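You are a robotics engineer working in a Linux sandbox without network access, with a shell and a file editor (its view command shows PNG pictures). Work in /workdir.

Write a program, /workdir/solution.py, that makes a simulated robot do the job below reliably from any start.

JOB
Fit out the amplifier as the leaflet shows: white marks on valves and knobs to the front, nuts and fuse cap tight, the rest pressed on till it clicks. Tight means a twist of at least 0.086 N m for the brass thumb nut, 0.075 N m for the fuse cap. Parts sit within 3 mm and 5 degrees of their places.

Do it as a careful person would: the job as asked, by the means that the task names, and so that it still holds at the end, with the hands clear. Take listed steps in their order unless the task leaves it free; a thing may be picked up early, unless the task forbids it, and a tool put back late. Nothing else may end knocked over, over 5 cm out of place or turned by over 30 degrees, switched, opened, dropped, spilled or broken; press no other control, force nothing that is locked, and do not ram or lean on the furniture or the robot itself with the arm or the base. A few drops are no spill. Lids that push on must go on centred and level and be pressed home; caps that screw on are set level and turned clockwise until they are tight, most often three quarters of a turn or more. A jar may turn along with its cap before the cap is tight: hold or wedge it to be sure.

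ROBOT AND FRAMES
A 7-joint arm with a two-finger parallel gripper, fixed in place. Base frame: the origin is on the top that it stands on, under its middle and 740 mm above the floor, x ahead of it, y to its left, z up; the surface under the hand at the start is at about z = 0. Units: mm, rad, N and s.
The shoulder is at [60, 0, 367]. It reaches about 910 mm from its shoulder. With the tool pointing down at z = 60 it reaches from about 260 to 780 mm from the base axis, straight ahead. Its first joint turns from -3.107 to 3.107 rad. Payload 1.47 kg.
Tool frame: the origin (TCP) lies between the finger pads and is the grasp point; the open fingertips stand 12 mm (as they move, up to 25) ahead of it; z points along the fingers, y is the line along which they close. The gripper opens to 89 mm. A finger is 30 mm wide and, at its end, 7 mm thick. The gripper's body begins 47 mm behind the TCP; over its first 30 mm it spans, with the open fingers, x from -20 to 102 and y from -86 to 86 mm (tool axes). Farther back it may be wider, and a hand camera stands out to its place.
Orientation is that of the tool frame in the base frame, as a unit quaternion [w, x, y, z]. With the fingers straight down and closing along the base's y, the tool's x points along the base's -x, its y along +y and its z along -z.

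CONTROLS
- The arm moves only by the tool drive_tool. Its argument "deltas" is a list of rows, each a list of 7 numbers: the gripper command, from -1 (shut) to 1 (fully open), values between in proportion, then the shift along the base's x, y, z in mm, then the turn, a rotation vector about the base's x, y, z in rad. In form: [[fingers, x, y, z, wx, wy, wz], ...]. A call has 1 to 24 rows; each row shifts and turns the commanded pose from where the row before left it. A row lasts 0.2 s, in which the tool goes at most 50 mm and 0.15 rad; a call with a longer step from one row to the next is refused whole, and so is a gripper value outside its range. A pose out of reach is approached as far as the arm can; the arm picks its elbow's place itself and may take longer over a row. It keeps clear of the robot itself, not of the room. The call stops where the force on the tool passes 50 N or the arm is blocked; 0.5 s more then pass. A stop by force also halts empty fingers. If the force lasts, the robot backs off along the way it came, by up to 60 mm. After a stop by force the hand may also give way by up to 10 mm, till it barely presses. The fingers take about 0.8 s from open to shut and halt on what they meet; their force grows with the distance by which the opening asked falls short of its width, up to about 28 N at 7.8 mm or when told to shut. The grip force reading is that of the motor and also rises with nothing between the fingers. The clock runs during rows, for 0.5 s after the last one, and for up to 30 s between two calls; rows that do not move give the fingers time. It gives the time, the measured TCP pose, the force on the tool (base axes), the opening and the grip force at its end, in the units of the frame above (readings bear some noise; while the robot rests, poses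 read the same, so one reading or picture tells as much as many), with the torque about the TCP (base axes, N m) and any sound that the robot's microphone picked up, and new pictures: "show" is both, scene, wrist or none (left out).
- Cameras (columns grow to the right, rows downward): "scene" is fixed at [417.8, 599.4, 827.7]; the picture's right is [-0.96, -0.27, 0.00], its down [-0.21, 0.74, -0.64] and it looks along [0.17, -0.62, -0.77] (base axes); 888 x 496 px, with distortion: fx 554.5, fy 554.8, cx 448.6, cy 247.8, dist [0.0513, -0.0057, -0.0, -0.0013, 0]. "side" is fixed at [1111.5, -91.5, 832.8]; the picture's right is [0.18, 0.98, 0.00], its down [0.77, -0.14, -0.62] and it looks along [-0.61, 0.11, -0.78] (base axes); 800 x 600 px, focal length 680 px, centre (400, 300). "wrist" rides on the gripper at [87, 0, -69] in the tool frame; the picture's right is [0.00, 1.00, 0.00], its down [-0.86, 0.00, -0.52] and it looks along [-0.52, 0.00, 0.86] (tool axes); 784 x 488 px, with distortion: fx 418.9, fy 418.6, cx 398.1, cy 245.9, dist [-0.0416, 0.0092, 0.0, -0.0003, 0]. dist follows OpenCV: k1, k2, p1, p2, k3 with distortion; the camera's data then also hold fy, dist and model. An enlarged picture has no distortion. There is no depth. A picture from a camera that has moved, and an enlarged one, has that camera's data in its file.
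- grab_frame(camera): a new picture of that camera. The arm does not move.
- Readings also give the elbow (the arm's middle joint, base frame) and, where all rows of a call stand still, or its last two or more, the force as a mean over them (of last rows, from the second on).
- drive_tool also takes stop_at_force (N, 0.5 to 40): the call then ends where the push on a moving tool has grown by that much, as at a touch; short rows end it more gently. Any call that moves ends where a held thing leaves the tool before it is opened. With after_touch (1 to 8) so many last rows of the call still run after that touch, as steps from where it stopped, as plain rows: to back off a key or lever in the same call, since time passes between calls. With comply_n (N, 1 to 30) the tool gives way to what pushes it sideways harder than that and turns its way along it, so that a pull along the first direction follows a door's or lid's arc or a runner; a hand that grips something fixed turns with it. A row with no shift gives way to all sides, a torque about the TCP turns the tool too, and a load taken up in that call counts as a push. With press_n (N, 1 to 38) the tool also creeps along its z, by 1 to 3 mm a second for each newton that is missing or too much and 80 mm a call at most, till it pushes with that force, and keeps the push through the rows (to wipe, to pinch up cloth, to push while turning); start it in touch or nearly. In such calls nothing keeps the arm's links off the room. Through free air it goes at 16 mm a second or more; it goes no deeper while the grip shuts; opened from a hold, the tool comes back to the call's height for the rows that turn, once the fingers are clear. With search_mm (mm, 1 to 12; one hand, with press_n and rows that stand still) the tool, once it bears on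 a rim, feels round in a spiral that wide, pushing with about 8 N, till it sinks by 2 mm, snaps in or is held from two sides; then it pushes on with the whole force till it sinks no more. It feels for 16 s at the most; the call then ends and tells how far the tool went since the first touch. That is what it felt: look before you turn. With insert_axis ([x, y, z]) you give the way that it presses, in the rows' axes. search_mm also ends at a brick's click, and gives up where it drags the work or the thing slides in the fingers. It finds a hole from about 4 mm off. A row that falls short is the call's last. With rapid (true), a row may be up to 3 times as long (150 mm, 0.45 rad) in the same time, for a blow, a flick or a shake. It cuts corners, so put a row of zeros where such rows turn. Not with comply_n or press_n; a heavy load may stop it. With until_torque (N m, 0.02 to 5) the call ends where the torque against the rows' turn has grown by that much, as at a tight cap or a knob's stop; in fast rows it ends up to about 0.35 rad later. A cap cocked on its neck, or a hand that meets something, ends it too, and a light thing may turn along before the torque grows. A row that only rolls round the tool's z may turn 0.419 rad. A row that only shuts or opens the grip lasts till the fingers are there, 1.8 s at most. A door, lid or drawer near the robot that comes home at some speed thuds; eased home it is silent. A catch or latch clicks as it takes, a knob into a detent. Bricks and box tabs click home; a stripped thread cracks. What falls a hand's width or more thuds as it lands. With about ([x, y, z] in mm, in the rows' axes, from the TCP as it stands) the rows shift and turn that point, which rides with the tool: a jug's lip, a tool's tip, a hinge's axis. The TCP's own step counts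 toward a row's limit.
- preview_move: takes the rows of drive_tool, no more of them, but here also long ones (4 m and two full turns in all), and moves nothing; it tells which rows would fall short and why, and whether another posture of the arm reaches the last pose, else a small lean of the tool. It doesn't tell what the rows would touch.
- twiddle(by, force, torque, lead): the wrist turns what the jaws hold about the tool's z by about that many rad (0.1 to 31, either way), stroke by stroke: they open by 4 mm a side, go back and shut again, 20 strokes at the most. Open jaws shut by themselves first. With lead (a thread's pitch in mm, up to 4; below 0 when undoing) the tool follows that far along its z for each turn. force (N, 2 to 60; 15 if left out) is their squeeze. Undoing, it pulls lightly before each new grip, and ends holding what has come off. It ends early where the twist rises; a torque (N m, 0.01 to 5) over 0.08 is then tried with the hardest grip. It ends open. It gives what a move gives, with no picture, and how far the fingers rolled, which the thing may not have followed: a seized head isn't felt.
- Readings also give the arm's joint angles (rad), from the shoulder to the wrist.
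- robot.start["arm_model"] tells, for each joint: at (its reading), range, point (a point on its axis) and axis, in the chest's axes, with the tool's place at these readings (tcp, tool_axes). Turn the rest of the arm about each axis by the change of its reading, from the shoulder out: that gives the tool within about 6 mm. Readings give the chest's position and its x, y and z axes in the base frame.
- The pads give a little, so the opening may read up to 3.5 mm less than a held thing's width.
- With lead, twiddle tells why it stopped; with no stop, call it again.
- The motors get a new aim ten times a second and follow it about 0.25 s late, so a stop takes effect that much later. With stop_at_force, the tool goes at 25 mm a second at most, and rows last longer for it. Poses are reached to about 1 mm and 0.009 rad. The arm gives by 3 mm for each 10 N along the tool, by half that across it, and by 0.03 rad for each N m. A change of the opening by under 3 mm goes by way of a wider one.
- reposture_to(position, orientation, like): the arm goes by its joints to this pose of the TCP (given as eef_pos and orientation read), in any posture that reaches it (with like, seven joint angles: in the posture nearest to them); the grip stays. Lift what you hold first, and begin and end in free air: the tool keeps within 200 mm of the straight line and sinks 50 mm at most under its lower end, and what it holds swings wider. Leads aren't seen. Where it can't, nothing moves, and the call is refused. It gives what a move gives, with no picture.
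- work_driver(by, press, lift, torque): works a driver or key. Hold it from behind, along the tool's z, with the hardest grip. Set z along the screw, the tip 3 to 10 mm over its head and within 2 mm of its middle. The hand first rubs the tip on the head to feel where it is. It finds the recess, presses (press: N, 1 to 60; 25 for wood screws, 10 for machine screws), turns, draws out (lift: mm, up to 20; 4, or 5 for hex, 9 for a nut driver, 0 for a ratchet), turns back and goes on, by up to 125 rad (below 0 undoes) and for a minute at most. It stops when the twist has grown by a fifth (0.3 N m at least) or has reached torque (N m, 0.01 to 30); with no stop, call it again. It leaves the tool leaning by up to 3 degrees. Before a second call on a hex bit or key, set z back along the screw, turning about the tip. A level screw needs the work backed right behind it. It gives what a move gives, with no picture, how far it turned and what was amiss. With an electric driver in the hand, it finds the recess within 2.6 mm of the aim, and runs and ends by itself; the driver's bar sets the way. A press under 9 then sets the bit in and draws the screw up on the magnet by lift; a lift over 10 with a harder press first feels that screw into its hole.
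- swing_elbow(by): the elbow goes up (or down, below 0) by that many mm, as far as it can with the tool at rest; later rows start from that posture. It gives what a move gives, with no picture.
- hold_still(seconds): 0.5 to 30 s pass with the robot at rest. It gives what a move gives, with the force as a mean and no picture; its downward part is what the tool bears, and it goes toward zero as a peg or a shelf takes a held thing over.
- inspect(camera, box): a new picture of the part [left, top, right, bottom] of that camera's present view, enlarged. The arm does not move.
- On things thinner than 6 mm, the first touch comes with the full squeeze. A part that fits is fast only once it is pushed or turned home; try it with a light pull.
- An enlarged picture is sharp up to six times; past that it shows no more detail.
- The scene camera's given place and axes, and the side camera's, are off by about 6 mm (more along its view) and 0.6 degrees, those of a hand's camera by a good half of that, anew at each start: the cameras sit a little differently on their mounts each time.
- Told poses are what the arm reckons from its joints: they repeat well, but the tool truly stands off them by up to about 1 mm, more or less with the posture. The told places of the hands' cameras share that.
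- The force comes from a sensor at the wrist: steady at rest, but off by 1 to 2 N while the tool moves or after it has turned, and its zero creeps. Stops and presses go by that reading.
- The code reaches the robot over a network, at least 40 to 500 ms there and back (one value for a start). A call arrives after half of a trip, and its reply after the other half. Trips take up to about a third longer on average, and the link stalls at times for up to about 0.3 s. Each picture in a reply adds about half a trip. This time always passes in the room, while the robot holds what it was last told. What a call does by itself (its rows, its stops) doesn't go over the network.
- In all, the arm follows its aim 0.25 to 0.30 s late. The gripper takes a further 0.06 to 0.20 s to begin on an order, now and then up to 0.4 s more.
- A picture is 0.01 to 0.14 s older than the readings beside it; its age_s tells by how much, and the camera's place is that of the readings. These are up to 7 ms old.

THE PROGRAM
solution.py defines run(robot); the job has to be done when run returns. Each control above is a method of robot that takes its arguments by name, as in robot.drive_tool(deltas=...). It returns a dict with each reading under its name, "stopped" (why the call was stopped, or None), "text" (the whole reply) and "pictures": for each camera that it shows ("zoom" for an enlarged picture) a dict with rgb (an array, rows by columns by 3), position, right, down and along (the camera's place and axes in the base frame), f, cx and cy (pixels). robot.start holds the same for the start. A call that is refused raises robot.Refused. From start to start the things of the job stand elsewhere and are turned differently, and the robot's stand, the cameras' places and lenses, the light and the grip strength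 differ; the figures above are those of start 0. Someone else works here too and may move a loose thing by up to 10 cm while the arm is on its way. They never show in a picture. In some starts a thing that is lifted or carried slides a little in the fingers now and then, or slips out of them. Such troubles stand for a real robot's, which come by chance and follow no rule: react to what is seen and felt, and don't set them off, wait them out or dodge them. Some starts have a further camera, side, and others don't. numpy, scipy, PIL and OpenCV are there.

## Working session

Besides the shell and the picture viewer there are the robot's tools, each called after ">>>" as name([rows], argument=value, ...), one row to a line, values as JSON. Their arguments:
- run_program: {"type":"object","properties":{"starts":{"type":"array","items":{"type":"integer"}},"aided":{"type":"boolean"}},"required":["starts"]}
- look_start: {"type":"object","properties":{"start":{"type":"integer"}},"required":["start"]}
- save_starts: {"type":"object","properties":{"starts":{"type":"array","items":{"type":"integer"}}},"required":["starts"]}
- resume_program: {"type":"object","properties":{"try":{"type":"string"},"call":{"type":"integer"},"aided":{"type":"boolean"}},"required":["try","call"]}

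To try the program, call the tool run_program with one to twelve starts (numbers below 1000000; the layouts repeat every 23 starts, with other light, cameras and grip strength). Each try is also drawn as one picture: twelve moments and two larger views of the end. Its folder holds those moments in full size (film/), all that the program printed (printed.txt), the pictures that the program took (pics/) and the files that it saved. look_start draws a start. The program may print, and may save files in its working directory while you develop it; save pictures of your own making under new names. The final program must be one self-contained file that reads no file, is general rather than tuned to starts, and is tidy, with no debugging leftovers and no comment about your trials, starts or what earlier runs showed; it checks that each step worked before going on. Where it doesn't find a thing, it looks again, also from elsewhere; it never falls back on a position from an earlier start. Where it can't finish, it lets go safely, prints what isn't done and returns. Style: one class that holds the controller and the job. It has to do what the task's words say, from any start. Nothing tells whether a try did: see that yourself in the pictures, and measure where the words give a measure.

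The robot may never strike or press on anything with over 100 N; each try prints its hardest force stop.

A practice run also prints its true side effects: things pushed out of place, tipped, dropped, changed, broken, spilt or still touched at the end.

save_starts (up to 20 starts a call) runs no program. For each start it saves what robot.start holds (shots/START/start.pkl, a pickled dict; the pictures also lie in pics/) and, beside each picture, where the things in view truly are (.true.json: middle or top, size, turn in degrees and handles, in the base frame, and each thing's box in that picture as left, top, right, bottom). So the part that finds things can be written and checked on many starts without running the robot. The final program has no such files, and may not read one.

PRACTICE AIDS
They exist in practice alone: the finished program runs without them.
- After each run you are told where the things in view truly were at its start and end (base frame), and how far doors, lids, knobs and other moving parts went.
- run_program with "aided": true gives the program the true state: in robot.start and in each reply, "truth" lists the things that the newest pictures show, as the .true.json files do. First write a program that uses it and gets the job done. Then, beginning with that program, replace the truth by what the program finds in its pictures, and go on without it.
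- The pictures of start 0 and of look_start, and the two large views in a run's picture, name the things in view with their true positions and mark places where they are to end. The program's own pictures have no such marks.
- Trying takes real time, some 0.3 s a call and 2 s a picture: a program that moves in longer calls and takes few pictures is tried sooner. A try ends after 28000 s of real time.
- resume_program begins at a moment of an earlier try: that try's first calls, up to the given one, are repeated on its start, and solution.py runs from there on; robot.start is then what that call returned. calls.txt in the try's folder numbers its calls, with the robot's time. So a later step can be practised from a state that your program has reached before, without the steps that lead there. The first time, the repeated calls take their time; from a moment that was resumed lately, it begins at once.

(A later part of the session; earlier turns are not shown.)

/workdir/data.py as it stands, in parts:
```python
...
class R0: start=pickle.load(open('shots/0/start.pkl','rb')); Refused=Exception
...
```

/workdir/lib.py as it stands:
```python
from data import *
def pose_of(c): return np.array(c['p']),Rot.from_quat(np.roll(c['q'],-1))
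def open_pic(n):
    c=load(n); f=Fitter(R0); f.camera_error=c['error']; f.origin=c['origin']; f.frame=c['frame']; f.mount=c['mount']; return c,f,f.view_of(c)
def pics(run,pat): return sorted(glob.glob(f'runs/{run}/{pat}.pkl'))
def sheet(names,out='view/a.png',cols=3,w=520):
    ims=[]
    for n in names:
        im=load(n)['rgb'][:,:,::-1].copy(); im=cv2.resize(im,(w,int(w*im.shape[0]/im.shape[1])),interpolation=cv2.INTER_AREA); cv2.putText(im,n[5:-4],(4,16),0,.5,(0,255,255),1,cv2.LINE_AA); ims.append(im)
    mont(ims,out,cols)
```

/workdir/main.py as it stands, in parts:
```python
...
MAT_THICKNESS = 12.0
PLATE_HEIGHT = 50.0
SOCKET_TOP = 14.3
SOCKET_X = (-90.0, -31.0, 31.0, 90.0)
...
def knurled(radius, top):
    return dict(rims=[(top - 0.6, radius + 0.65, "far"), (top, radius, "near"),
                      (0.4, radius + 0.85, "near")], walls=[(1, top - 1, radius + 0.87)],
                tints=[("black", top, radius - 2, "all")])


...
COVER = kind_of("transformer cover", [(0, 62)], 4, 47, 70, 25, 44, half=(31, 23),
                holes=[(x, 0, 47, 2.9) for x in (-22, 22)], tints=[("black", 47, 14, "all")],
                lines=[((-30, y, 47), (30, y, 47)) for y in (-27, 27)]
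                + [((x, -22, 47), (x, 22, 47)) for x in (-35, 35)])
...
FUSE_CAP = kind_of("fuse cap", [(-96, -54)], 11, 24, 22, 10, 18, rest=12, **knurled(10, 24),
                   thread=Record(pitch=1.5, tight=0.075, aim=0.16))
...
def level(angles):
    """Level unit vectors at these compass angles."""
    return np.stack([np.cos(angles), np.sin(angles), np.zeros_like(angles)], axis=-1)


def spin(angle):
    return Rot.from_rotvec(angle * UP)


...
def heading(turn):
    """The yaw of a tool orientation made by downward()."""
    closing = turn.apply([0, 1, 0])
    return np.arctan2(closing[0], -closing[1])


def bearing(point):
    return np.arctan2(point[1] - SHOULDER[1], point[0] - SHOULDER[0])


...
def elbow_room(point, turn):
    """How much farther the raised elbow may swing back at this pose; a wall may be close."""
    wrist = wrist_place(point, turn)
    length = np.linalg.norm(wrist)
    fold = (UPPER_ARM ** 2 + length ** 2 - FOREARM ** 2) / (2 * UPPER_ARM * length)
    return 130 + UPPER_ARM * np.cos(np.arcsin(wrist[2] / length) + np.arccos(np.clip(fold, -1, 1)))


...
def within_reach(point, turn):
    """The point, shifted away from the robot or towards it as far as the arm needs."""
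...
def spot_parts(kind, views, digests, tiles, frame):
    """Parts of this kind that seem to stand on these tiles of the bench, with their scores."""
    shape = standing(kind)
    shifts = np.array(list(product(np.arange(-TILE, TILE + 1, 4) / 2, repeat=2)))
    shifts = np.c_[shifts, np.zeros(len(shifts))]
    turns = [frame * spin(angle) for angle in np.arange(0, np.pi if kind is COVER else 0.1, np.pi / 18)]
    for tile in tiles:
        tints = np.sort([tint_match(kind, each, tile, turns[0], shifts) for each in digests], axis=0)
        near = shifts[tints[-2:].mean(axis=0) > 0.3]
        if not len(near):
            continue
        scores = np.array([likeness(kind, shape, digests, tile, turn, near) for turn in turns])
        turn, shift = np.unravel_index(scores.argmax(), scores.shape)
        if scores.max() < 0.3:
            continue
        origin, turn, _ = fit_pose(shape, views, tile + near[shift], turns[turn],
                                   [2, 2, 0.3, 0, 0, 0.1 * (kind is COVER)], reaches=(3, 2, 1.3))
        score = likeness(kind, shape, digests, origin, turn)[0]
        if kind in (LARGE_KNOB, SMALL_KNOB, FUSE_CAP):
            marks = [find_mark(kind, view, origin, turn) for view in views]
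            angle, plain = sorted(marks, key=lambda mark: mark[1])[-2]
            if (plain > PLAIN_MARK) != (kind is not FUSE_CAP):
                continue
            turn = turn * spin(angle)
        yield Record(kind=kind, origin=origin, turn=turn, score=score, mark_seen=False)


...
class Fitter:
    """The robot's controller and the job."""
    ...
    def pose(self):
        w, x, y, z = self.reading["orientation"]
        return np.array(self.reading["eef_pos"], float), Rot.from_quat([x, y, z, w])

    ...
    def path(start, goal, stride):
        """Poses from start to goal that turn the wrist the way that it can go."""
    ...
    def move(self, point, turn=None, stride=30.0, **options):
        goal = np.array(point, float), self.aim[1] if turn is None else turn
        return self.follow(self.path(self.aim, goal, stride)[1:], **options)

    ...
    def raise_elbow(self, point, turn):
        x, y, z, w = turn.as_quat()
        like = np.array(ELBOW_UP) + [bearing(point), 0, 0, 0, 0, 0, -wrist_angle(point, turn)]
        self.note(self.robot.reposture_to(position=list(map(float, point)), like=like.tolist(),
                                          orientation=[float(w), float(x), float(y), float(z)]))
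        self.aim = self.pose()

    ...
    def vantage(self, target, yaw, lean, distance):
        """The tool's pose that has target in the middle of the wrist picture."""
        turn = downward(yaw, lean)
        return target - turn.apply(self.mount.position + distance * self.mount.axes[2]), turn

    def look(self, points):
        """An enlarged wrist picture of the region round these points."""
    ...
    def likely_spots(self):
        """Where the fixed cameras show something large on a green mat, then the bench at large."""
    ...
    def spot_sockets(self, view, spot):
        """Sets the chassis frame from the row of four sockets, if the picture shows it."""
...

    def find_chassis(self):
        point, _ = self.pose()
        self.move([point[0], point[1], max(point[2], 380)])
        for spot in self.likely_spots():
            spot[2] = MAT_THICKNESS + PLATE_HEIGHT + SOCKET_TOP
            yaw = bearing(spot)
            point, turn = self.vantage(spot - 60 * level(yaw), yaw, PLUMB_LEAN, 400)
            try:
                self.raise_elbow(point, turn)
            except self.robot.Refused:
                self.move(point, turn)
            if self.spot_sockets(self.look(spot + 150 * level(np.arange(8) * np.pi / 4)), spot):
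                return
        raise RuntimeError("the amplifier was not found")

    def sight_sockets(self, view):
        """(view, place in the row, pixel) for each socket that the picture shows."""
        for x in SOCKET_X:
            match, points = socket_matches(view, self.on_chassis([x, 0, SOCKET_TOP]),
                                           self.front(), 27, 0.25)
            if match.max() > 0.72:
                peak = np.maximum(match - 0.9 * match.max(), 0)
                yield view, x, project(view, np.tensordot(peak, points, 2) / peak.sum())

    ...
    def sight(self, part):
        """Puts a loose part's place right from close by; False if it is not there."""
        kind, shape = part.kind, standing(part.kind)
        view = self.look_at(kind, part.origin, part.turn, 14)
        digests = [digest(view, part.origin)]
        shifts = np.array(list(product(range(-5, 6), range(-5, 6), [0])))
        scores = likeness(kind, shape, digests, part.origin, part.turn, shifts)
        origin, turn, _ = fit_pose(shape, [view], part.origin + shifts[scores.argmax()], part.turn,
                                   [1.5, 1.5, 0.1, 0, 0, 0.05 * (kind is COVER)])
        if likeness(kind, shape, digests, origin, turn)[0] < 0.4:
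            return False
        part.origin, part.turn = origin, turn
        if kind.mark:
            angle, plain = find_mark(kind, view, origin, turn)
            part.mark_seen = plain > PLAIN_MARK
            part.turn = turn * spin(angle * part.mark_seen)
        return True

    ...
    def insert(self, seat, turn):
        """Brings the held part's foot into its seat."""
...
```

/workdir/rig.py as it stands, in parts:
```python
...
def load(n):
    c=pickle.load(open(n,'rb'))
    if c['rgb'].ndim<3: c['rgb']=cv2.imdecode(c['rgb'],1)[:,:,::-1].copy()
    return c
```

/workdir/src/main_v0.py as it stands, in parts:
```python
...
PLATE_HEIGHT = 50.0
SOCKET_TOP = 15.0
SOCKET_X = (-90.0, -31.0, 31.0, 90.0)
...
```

View /workdir/view/a.png

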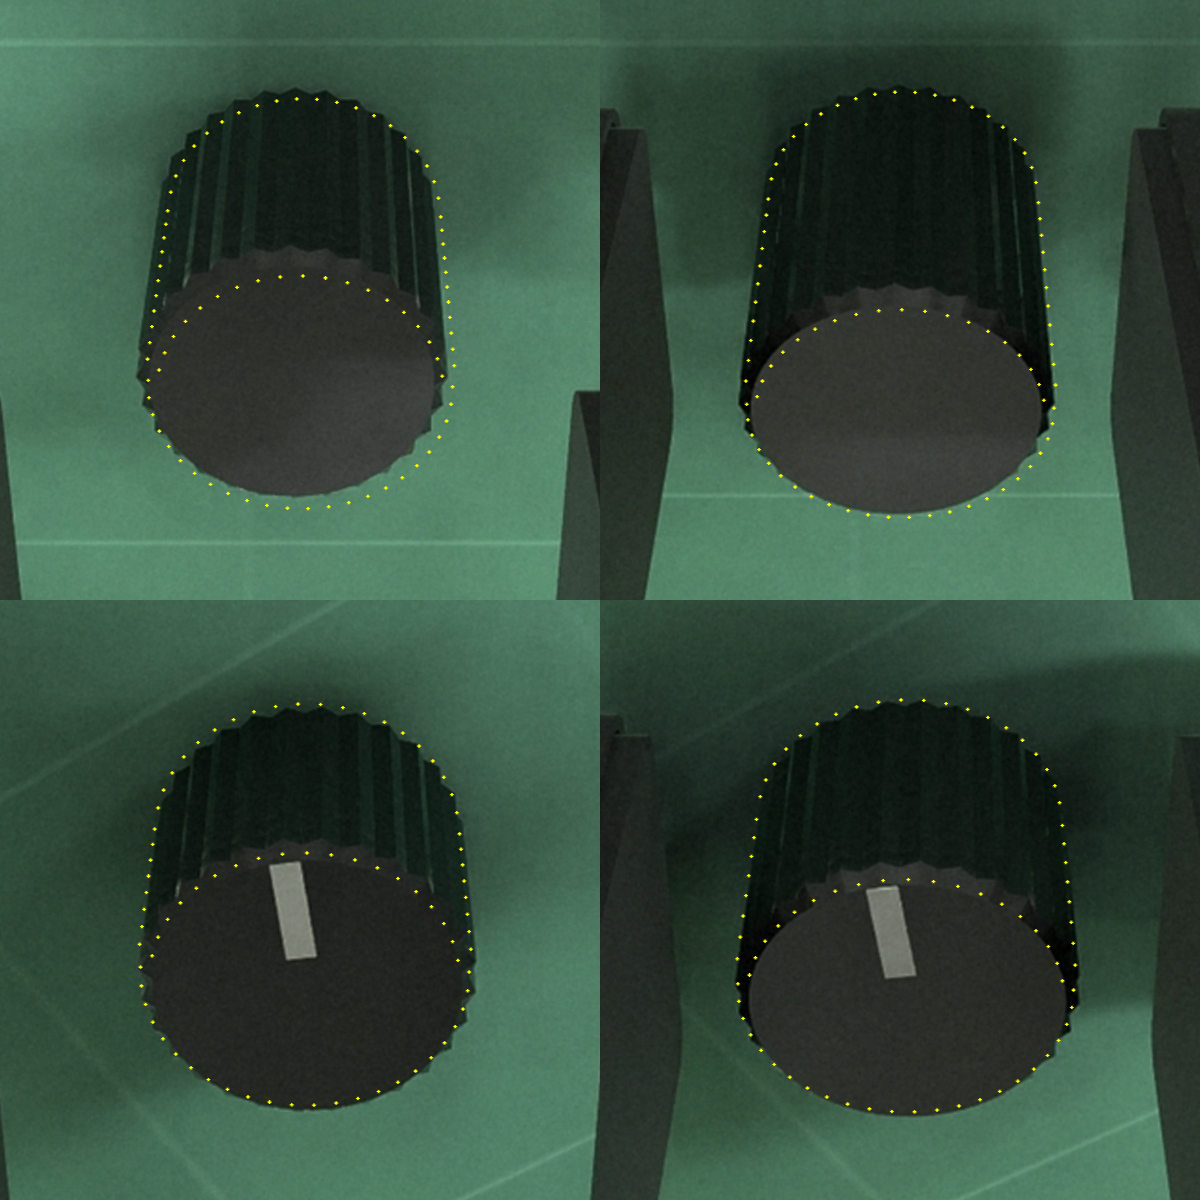

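```bash
cd /workdir && python3 - <<'E'
s=open('main.py').read()
s=s.replace("SOCKET_TOP = 14.3","SOCKET_TOP = 15.0")
s=s.replace('''(top, radius, "near"),
                      (0.4,''','''(top, radius, "near"),
                      (top - 1, radius + 0.85, "near"), (0.4,''')
s=s.replace("[2, 2, 0.3, 0, 0, 0.1 * (kind is COVER)]","[2, 2, 0, 0, 0, 0.1 * (kind is COVER)]").replace("[1.5, 1.5, 0.1, 0, 0, 0.05 * (kind is COVER)]","[1.5, 1.5, 0, 0, 0, 0.05 * (kind is COVER)]")
s=s.replace("            turn = turn * spin(angle)\n        yield","            turn = turn * spin(angle * (kind is not FUSE_CAP))\n        yield")
a=s.index('    def find_chassis'); b=s.index('    def sight_sockets')
s=s[:a]+'''    def find_chassis(self):
        point, _ = self.pose()
        self.move(within_reach(np.r_[point[:2], max(point[2], 350)], self.aim[1]))
        for spot in self.likely_spots():
            spot[2] = MAT_THICKNESS + PLATE_HEIGHT + SOCKET_TOP
            yaw = bearing(spot)
            point, turn = self.vantage(spot - 50 * level(yaw), yaw, 0.25, 370)
            point = within_reach(point, turn)
            try:
                self.raise_elbow(point, turn)
            except self.robot.Refused:
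                self.move(point, turn)
            if self.spot_sockets(self.look(spot + 150 * level(np.arange(8) * np.pi / 4)), spot):
                return
        raise RuntimeError("the amplifier was not found")

'''+s[b:]
open('main.py','w').write(s)
E
python3 - <<'E'
import sys; sys.path.insert(0,'/workdir')
import os; os.chdir('/workdir')
from lib import *
c,f,v=open_pic(pics('017_start0','*_fc_sight')[0])
for s in range(23):
    st=pickle.load(open(f'shots/{s}/start.pkl','rb')); R0.start=st; g=Fitter(R0); g.mount=f.mount; p,R=g.pose(); q=within_reach(np.r_[p[:2],max(p[2],350)],R)
    spot=next(g.likely_spots()); spot[2]=77; y=bearing(spot); P,T=g.vantage(spot-50*level(y),y,.25,370)
    print(s,p,'%.0f'%np.degrees(heading(R)),q-p,f.frame.inv().apply(p-f.origin),st['elbow'],spot[:2],P,'%.0f'%elbow_room(P,T))
E
```

```text
0 [ 333.8 -209.7  291.1] -180 [ 0.   0.  58.9] [-19.75 255.29 228.76] [25.9, 56.1, 657.0] [466.31  -0.59] [456.09  -1.11 343.36] 51
1 [ 277.9 -237.5  351.9] 180 [0. 0. 0.] [  0.11 314.48 289.56] [3.2, 85.0, 646.8] [539.91 -46.59] [529.69 -46.13 343.36] 130
2 [458.5  64.1 288.5] 180 [ 0.   0.  61.5] [ 85.74 -26.47 226.16] [102.0, -151.0, 620.0] [504.26 -31.77] [494.03 -31.57 343.36] 92
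3 [ 347.1 -265.5  339.4] -180 [ 0.   0.  10.6] [-68.62 285.33 277.06] [44.9, 24.1, 663.0] [541.33 -44.69] [531.11 -44.27 343.36] 131
4 [ 397.4 -236.9  357.1] -180 [0. 0. 0.] [-83.95 229.54 294.76] [56.0, 11.8, 664.1] [528.4  -51.11] [518.18 -50.53 343.36] 119
5 [452.3 -99.7 282.6] -180 [ 0.   0.  67.4] [-25.73  93.72 220.26] [161.9, 212.0, 550.1] [561.39 -44.92] [551.17 -44.53 343.36] 151
6 [354.8 138.5 291.1] 180 [ 0.   0.  58.9] [211.67  -5.73 228.76] [23.9, -106.1, 642.9] [558.96 -53.73] [548.74 -53.17 343.36] 149
7 [371.4 145.8 289. ] 180 [ 0.  0. 61.] [205.09 -22.63 226.66] [37.0, -87.2, 650.9] [529.96 -49.73] [519.74 -49.19 343.36] 120
8 [469.5  48.1 325.2] -180 [ 0.   0.  24.8] [ 66.64 -22.94 262.86] [102.0, -163.2, 611.9] [525.2  -40.58] [514.97 -40.22 343.36] 114
9 [455.3  70.1 382.8] 180 [0. 0. 0.] [ 92.24 -28.45 320.46] [102.1, -166.9, 609.9] [513.78 -15.32] [503.55 -15.51 343.36] 101
10 [ 344.  -374.7  292.3] -180 [ 0.   0.  57.7] [-143.66  364.73  229.96] [99.2, -51.1, 658.1] [561.29 -26.99] [551.06 -26.97 343.36] 149
11 [485.   91.4 312.8] -180 [ 0.   0.  37.2] [ 86.31 -64.51 250.46] [156.9, -180.1, 582.9] [569.84 -56.24] [559.62 -55.65 343.36] 160
12 [391.5 363.2 358.4] 180 [0. 0. 0.] [ 344.64 -190.54  296.06] [106.9, 49.8, 657.1] [522.35 -49.63] [512.13 -49.06 343.36] 112
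13 [ 451.5 -102.9  380.6] -180 [0. 0. 0.] [-27.43  96.54 318.26] [142.0, 186.0, 585.0] [560.76 -56.52] [550.54 -55.9  343.36] 151
14 [455.2 -80.  324.7] -180 [ 0.   0.  25.3] [-13.85  77.74 262.36] [147.0, 213.1, 556.0] [543.55 -65.06] [533.35 -64.23 343.36] 135
15 [ 304.8 -327.1  381. ] -180 [0. 0. 0.] [-82.28 358.8  318.66] [56.2, 17.1, 664.1] [515.44 -62.68] [505.24 -61.81 343.36] 107
16 [470.  253.6 284.3] 180 [ 0.   0.  65.7] [ 211.63 -168.57  221.96] [130.0, 32.8, 654.0] [552.79 -49.27] [542.57 -48.78 343.36] 143
17 [461.1 -44.  281. ] -180 [ 0.  0. 69.] [  7.44  48.11 218.66] [125.2, 214.9, 563.0] [489.4  -10.44] [479.17 -10.72 343.36] 76
18 [453.7 -17.  321. ] 180 [ 0.  0. 29.] [ 31.77  34.26 258.66] [86.1, -231.0, 553.1] [535.44 -51.46] [525.23 -50.89 343.36] 126
19 [430.2 316.7 358.6] -180 [0. 0. 0.] [ 284.39 -185.03  296.26] [108.9, 40.9, 658.0] [485.48  -4.24] [475.25  -4.67 343.36] 71
20 [ 445.4 -155.   292.9] 180 [ 0.   0.  57.1] [-59.96 137.69 230.56] [77.9, 12.9, 663.9] [537.35 -65.29] [527.15 -64.43 343.36] 129
21 [454.   87.5 288.4] -180 [ 0.   0.  61.6] [105.47 -39.83 226.06] [107.9, -141.1, 625.0] [534.3 -54. ] [524.09 -53.37 343.36] 125
22 [438.7   4.2 344. ] 180 [0. 0. 6.] [ 57.37  29.88 281.66] [66.8, -205.0, 583.0] [535.38 -47.54] [525.16 -47.05 343.36] 125
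```

```bash
cd /workdir && ls && wc -l main.py rig.py lib.py solution.py && sed -n 1,330p main.py
```

```text
__pycache__
data.py
dev.py
exp.py
lib.py
main.py
mont.py
pics
rig.py
runs
shots
solution.py
src
start0
t1.py
t10.py
t11.py
t12.py
t13.py
t14.py
t15.py
t16.py
t17.py
t2.py
t3.py
t4.py
t5.py
t6.py
t7.py
t8.py
t9.py
view
vis.py
wall.py
 1131 main.py
   78 rig.py
   10 lib.py
    9 solution.py
 1228 total
"""Fits out the valve amplifier in the order of its leaflet.

Lengths are in mm, angles in rad, forces in N. The chassis frame has its origin on the top
plate in the middle of the socket row, x to the right as seen from the front, y to the back.
A part's frame has its origin under its axis, on the surface that it stands on, z up.
"""
from functools import lru_cache
from itertools import product
from types import SimpleNamespace as Record

import cv2
import numpy as np
from scipy.optimize import least_squares
from scipy.spatial.transform import Rotation as Rot

UP = np.array([0.0, 0.0, 1.0])
SHOULDER = np.array([60.0, 0.0, 367.0])
UPPER_ARM, FOREARM = 297.0, 352.0
ELBOW_UP = [0.0, -0.1, 0.0, 2.0, 0.0, 1.2, 0.0]
WRIST_RANGE = 2.75
FULL_OPENING = 88.8
PLUMB_LEAN = 0.543
STILL = np.zeros(6)

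MAT_COLOUR = np.array([90, 155, 122], "f4")
MAT_THICKNESS = 12.0
PLATE_HEIGHT = 50.0
SOCKET_TOP = 15.0
SOCKET_X = (-90.0, -31.0, 31.0, 90.0)
TILE = 40
PLAIN_MARK = 0.2
LIKELY = 0.5
PIN_HOLES = [(8.73 * np.cos(a), 8.73 * np.sin(a)) for a in np.radians(np.arange(22.5, 360, 45))]


# Obstacles on and round the chassis: x, y, half length, half width, corner radius, top.
FIXTURES = ([(0, 0, 2000, 2000, 0, -PLATE_HEIGHT), (0, 8, 123, 86, 5, 0), (0, 62, 26, 18, 5, 44),
             (-96, -54, 0, 0, 8, 18), (-52, -54, 0, 0, 5, 7)]
            + [(x, 0, 0, 0, 15, SOCKET_TOP) for x in SOCKET_X]
            + [(x, 62, 0, 0, 19, 10) for x in (-90, 90)]
            + [(x, 62, 0, 0, 3, 56) for x in (-22, 22)]
            + [(x, -54, 0, 0, 3, 14) for x in (0, 70)]
            + [(-22, 370 + 20 * i, 220, 197, 5, 40 * i - 20) for i in range(7)])


def shape_of(rims=(), walls=(), holes=(), lines=(), **more):
    """Edges: rims (z, radius, side), walls (z, z, radius), holes (x, y, z, radius) and lines."""
    return Record(rims=rims, walls=walls, holes=holes, lines=lines, **more)


def kind_of(name, seats, radius, height, width, tips, entry, rest=0.0, half=(0, 0), cup=None,
            mark=None, thread=None, **more):
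    """A kind of part.

    width is what the pads span with the fingertips at the height tips. Its foot meets the
    seat at the height entry over the plate and ends at rest. tints are rims of a known colour.
    """
    return shape_of(name=name, seats=seats, radius=radius, height=height, width=width, tips=tips,
                    entry=entry, rest=rest, half=half, cup=cup, mark=mark, thread=thread, **more)


def valve(colour, dome):
    return dict(rims=[(15.6, 15.9, "near"), (33.9, 15.95, "near"), (34.9, 14, "near"),
                      (44, 11.85, "near"), (dome - 14, 11.85, "near"), (dome, 12.3, "all")],
                walls=[(17, 31, 15.9)], mark=((0, -16, 19), (0, -16, 31)),
                tints=[(colour, 34, 15, "near"), ("grey", dome, 6, "all")],
                cup=Record(radius=18, top=15, rims=[(0, 17.9, "near")], walls=[]))


def knurled(radius, top):
    return dict(rims=[(top - 0.6, radius + 0.65, "far"), (top, radius, "near"),
                      (top - 1, radius + 0.85, "near"), (0.4, radius + 0.85, "near")], walls=[(1, top - 1, radius + 0.87)],
                tints=[("black", top, radius - 2, "all")])


SOCKET = shape_of(holes=[(x, y, 0, 1.5) for x, y in PIN_HOLES] + [(0, 0, 0, 4.2)])
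COVER = kind_of("transformer cover", [(0, 62)], 4, 47, 70, 25, 44, half=(31, 23),
                holes=[(x, 0, 47, 2.9) for x in (-22, 22)], tints=[("black", 47, 14, "all")],
                lines=[((-30, y, 47), (30, y, 47)) for y in (-27, 27)]
                + [((x, -22, 47), (x, 22, 47)) for x in (-35, 35)])
NUT = kind_of("brass thumb nut", [(-22, 62), (22, 62)], 9, 14, 17.5, 5, 56, rest=47,
              rims=[(14, 8.38, "all"), (14, 2.72, "all"), (4.4, 8.87, "near")],
              walls=[(5, 13, 8.95)], tints=[("brass", 14, 5.5, "all")],
              thread=Record(pitch=0.8, tight=0.086, aim=0.135))
CAPACITOR = kind_of("capacitor", [(-90, 62), (90, 62)], 15, 48, 30, 22, 10,
                    rims=[(48, 10.7, "all"), (47, 14.9, "far"), (1.4, 15, "near")],
                    walls=[(3, 45, 14.9)], tints=[("blue", 47.5, 12.8, "all")])
SMALL_VALVE = kind_of("small valve", [(-31, 0), (31, 0)], 16, 82, 28.5, 38, 14, **valve("maroon", 76.3))
LARGE_VALVE = kind_of("large valve", [(-90, 0), (90, 0)], 17, 104, 32.5, 47, 14, **valve("black", 97.3))
GUARD = kind_of("valve guard", [(-90, 0), (90, 0)], 22.5, 76, 45, 58, 10,
                rims=[(76, 22.4, "all"), (76, 19.83, "all"), (9.35, 22.4, "near"),
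                      (62, 22.4, "near"), (62, 19.83, "far")],
                walls=[(62, 75, 22.4)], tints=[("grey", 76, 21.1, "all")])
FUSE = kind_of("fuse", [(-96, -54)], 3, 32, 6, 23, 18, rims=[(32, 2.5, "all"), (25.5, 3.05, "near")],
               walls=[(13, 25, 2.9)], tints=[("grey", 12, 6.7, "near")],
               cup=Record(radius=10, top=12, walls=[(1, 11, 8.9)],
                          rims=[(12, 8.95, "all"), (12, 4.4, "near"), (0, 8.9, "near")]))
FUSE_CAP = kind_of("fuse cap", [(-96, -54)], 11, 24, 22, 10, 18, rest=12, **knurled(10, 24),
                   thread=Record(pitch=1.5, tight=0.075, aim=0.16))
LENS = kind_of("lamp lens", [(-52, -54)], 8.5, 15, 17, 3, 7, walls=[(1, 11, 8.44)],
               rims=[(15, 4.97, "all"), (11.5, 8.46, "all"), (0, 8.44, "near")],
               tints=[("red", 14, 5.5, "all")])
LARGE_KNOB = kind_of("large knob", [(0, -54)], 18, 20, 36, 5, 14, rest=3, **knurled(17, 20),
                     mark=((0, -5, 20), (0, -16, 20)))
SMALL_KNOB = kind_of("small knob", [(70, -54)], 11, 18, 22, 5, 14, rest=3, **knurled(10, 18),
                     mark=((0, -4, 18), (0, -9, 18)))
LEAFLET = (COVER, NUT, CAPACITOR, SMALL_VALVE, LARGE_VALVE, GUARD, FUSE, FUSE_CAP, LENS,
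           LARGE_KNOB, SMALL_KNOB)


def wrap(angle):
    return (angle + np.pi) % (2 * np.pi) - np.pi


def unit(vectors):
    return vectors / np.linalg.norm(vectors, axis=-1, keepdims=True)


def level(angles):
    """Level unit vectors at these compass angles."""
    return np.stack([np.cos(angles), np.sin(angles), np.zeros_like(angles)], axis=-1)


def spin(angle):
    return Rot.from_rotvec(angle * UP)


def downward(yaw, lean=0.0):
    """Fingers down with the camera's side towards yaw, then leant towards that side."""
    return spin(yaw) * Rot.from_rotvec([np.pi, 0, 0]) * Rot.from_rotvec([0, lean, 0])


def heading(turn):
    """The yaw of a tool orientation made by downward()."""
    closing = turn.apply([0, 1, 0])
    return np.arctan2(closing[0], -closing[1])


def bearing(point):
    return np.arctan2(point[1] - SHOULDER[1], point[0] - SHOULDER[0])


def wrist_angle(point, turn):
    return wrap(heading(turn) - bearing(point))


def wrist_place(point, turn):
    """Where the arm's wrist lies from the shoulder at this pose of the tool."""
    axis = turn.apply(UP)
    arm = point - 247 * axis - SHOULDER
    return arm - 76 * unit(arm - (arm @ axis) * axis)


def spare_reach(point, turn):
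    return UPPER_ARM + FOREARM - np.linalg.norm(wrist_place(point, turn))


def elbow_room(point, turn):
    """How much farther the raised elbow may swing back at this pose; a wall may be close."""
    wrist = wrist_place(point, turn)
    length = np.linalg.norm(wrist)
    fold = (UPPER_ARM ** 2 + length ** 2 - FOREARM ** 2) / (2 * UPPER_ARM * length)
    return 130 + UPPER_ARM * np.cos(np.arcsin(wrist[2] / length) + np.arccos(np.clip(fold, -1, 1)))


def reachable(point, turn):
    return (elbow_room(point, turn) > 0 and spare_reach(point, turn) > 5
            and abs(wrist_angle(point, turn)) < WRIST_RANGE
            and abs(bearing(SHOULDER + wrist_place(point, turn))) < 1.1)


def within_reach(point, turn):
    """The point, shifted away from the robot or towards it as far as the arm needs."""
    outward = level(bearing(point))
    while elbow_room(point, turn) < 0 and np.linalg.norm(point[:2]) < 600:
        point = point + 4 * outward
    while spare_reach(point, turn) < 5 and np.linalg.norm(point[:2]) > 600:
        point = point - 4 * outward
    return point


def fingertip(opening):
    """How far the fingertips stand ahead of the TCP."""
    return np.sqrt(55 ** 2 - (opening / 2 - 9) ** 2) - 30


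@lru_cache(maxsize=None)
def hand_points(opening):
    """Points on the hand and its camera, in the tool frame."""
    tip, side = fingertip(opening), opening / 2
    boxes = [((-26, 26), (0, 52), (-43, -43)), ((-32, 32), (0, 52), (-85, -85)),
             ((-38, 38), (0, 52), (-125, -125)), ((-45, 45), (0, 52), (-170, -170)),
             ((-58, -33), (0, 15), (-88, -77)), ((72, 110), (0, 16), (-90, -58)),
             ((30, 72), (0, 12), (-80, -80)),
             ((-16, 16), (side, side + 7), (tip - 40, tip)),
             ((-9, 9), (side + 14, side + 14), (tip - 40, tip - 9)),
             ((-15, 15), (side + 19, side + 19), (tip - 50, tip - 38)),
             ((-8, 8), (side + 19, side + 36), (tip - 60, tip - 50)),
             ((-8, 8), (side + 36, side + 53), (tip - 75, tip - 60))]
    half = np.array([point for box in boxes for point in product(
        *(np.linspace(low, high, int(np.ceil((high - low) / 11)) + 1) for low, high in box))])
    return np.vstack([half, half * [1, -1, 1]])


def project(view, points):
    local = (points - view.position) @ view.axes.T
    return (local[..., :2] / np.maximum(local[..., 2:], 1) * view.f + view.centre).astype("f4")


def on_plane(view, pixels, height):
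    """The points at this height that these pixels show."""
    rays = (pixels - view.centre) / view.f @ view.axes[:2] + view.axes[2]
    return view.position + rays * ((height - view.position[2]) / rays[..., 2:])


def sample(image, pixels):
    """The image's values at a table of pixels, NaN outside of it."""
    return cv2.remap(image, np.ascontiguousarray(pixels), None, cv2.INTER_LINEAR,
                     borderValue=(np.nan,) * 4)


def outline(shape, eye, origin, turn):
    """Points on the edges of a shape that show from eye, and the edges' directions."""
    local = turn.inv().apply(eye - origin)
    facing, distance = np.arctan2(local[1], local[0]), np.hypot(local[0], local[1])
    points, directions = [], []

    def add_arc(centre, radius, first, last):
        count = int(np.clip((last - first) * radius / 1.5, 4, 32))
        angles = facing + first + (np.arange(count) + 0.5) / count * (last - first)
        points.append(centre + radius * level(angles))
        directions.append(level(angles + np.pi / 2))

    def add_line(start, end):
        count = int(np.clip(np.linalg.norm(end - start) / 2, 2, 12))
        points.append(start + np.outer((np.arange(count) + 0.5) / count, end - start))
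        directions.append(np.tile(unit(end - start), (count, 1)))

    for height, radius, side in shape.rims:
        flank = np.arccos(min(1.0, radius / max(distance, 1e-3)))
        first, last = {"all": (-np.pi, np.pi), "near": (-flank, flank),
                       "far": (flank, 2 * np.pi - flank)}[side]
        if last - first < 0.5:
            first, last = -np.pi, np.pi
        add_arc(height * UP, radius, first, last)
    for x, y, height, radius in shape.holes:
        add_arc(np.array([x, y, height]), radius, -np.pi, np.pi)
    for low, high, radius in shape.walls:
        if distance > radius + 0.15 * local[2]:
            for sign in (-1, 1):
                foot = radius * level(facing + sign * np.arccos(radius / distance))
                add_line(foot + low * UP, foot + high * UP)
    for start, end in shape.lines:
        add_line(np.array(start, float), np.array(end, float))
    return origin + turn.apply(np.vstack(points)), turn.apply(np.vstack(directions))


def edge_offsets(view, points, directions, reach):
    """How far the picture's edges lie from these points, and along which normals."""
    rays = points - view.position
    normals = unit(np.cross(rays, directions))
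    pixel = np.linalg.norm(rays[0]) / view.f
    count = int(max(4, 2 * reach / pixel))
    steps = np.arange(-count, count + 1) * pixel / 2
    strip = sample(view.light, project(view, points[:, None] + steps[:, None] * normals[:, None]))
    slope = np.nan_to_num(np.linalg.norm(np.gradient(strip, axis=1), axis=2))
    contrast = slope / np.nan_to_num(strip.mean(axis=2) + 0.003, nan=1) ** 0.7
    rising = np.diff(slope, axis=1) > 0
    peaks = contrast[:, 1:-1] * (rising[:, :-1] & ~rising[:, 1:])
    best = (np.sqrt(peaks) * (1.5 - np.abs(steps[1:-1]) / steps[-1])).argmax(axis=1)
    rows = np.arange(len(points))
    before, at, after = (slope[rows, best + i] for i in range(3))
    offsets = steps[best + 1] + pixel / 4 * (before - after) / (before - 2 * at + after - 1e-9)
    strength = peaks[rows, best]
    return offsets, normals, strength ** 2 / (strength ** 2 + 0.012 ** 2)


def fit_pose(shape, views, origin, turn, spread, axes=np.eye(3), reaches=(1.6, 1.0, 0.6, 0.4)):
    """Moves a shape's outline onto the pictures' edges.

    spread is how far it may shift along and turn about each of axes. Returns the origin,
    the turn and the share of the outline that lies on edges.
    """
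    moved = np.zeros(6)
    stiffness = np.diag(1 / np.maximum(spread, 1e-6) ** 2)
    for reach in reaches:
        slopes, offsets, weights = [], [], []
        for view in views:
            points, directions = outline(shape, view.position, origin, turn)
            offset, normals, weight = edge_offsets(view, points, directions, reach)
            slopes.append(np.c_[normals @ axes.T, np.cross(points - origin, normals) @ axes.T])
            offsets.append(np.where(weight > 0, offset, 0))
            weights.append(weight)
        slopes, offsets, weights = np.vstack(slopes), np.hstack(offsets), np.hstack(weights)
        step = np.zeros(6)
        for _ in range(6):
            misses = offsets - slopes @ step
            weighted = slopes.T * weights / (1 + (3 * misses / reach) ** 2) ** 2 / 0.3 ** 2
            step = np.linalg.solve(weighted @ slopes + stiffness,
                                   weighted @ offsets - stiffness @ moved)
        moved += step
        origin, turn = origin + step[:3] @ axes, Rot.from_rotvec(step[3:] @ axes) * turn
    return origin, turn, np.mean(weights * (np.abs(misses) < reach * 0.6))


def socket_matches(view, centre, yaw, half, pitch, turns=(0.0,)):
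    """How well a valve socket matches at each point of a level patch, and those points."""
    def patch(half):
        steps = np.arange(-int(half / pitch), int(half / pitch) + 1) * pitch
        return np.dstack([*np.meshgrid(steps, steps), np.zeros((len(steps),) * 2)])

    points, face = centre + patch(half) @ spin(yaw).as_matrix().T, patch(13)
    grey = np.nan_to_num(sample(view.smooth, project(view, points))).mean(axis=2)
    matches = []
    for turn in turns:
        gap = np.min([np.linalg.norm(face - spin(turn).apply([x, y, z]), axis=2) - radius
                      for x, y, z, radius in SOCKET.holes], axis=0)
        template = np.clip(gap / pitch + 0.5, 0, 1).astype("f4")
        matches.append(cv2.matchTemplate(grey, template, cv2.TM_CCOEFF_NORMED))
    border = len(face) // 2
    return np.max(matches, axis=0), points[border:-border, border:-border]


def is_green(rgb):
    red, green, blue = np.moveaxis(rgb.astype("f4"), -1, 0)
    return (green > 1.25 * red + 4) & (green > 1.03 * blue) & (blue > 0.85 * red)


def footprint(kind):
    """The radius that a loose part surely takes up."""
```

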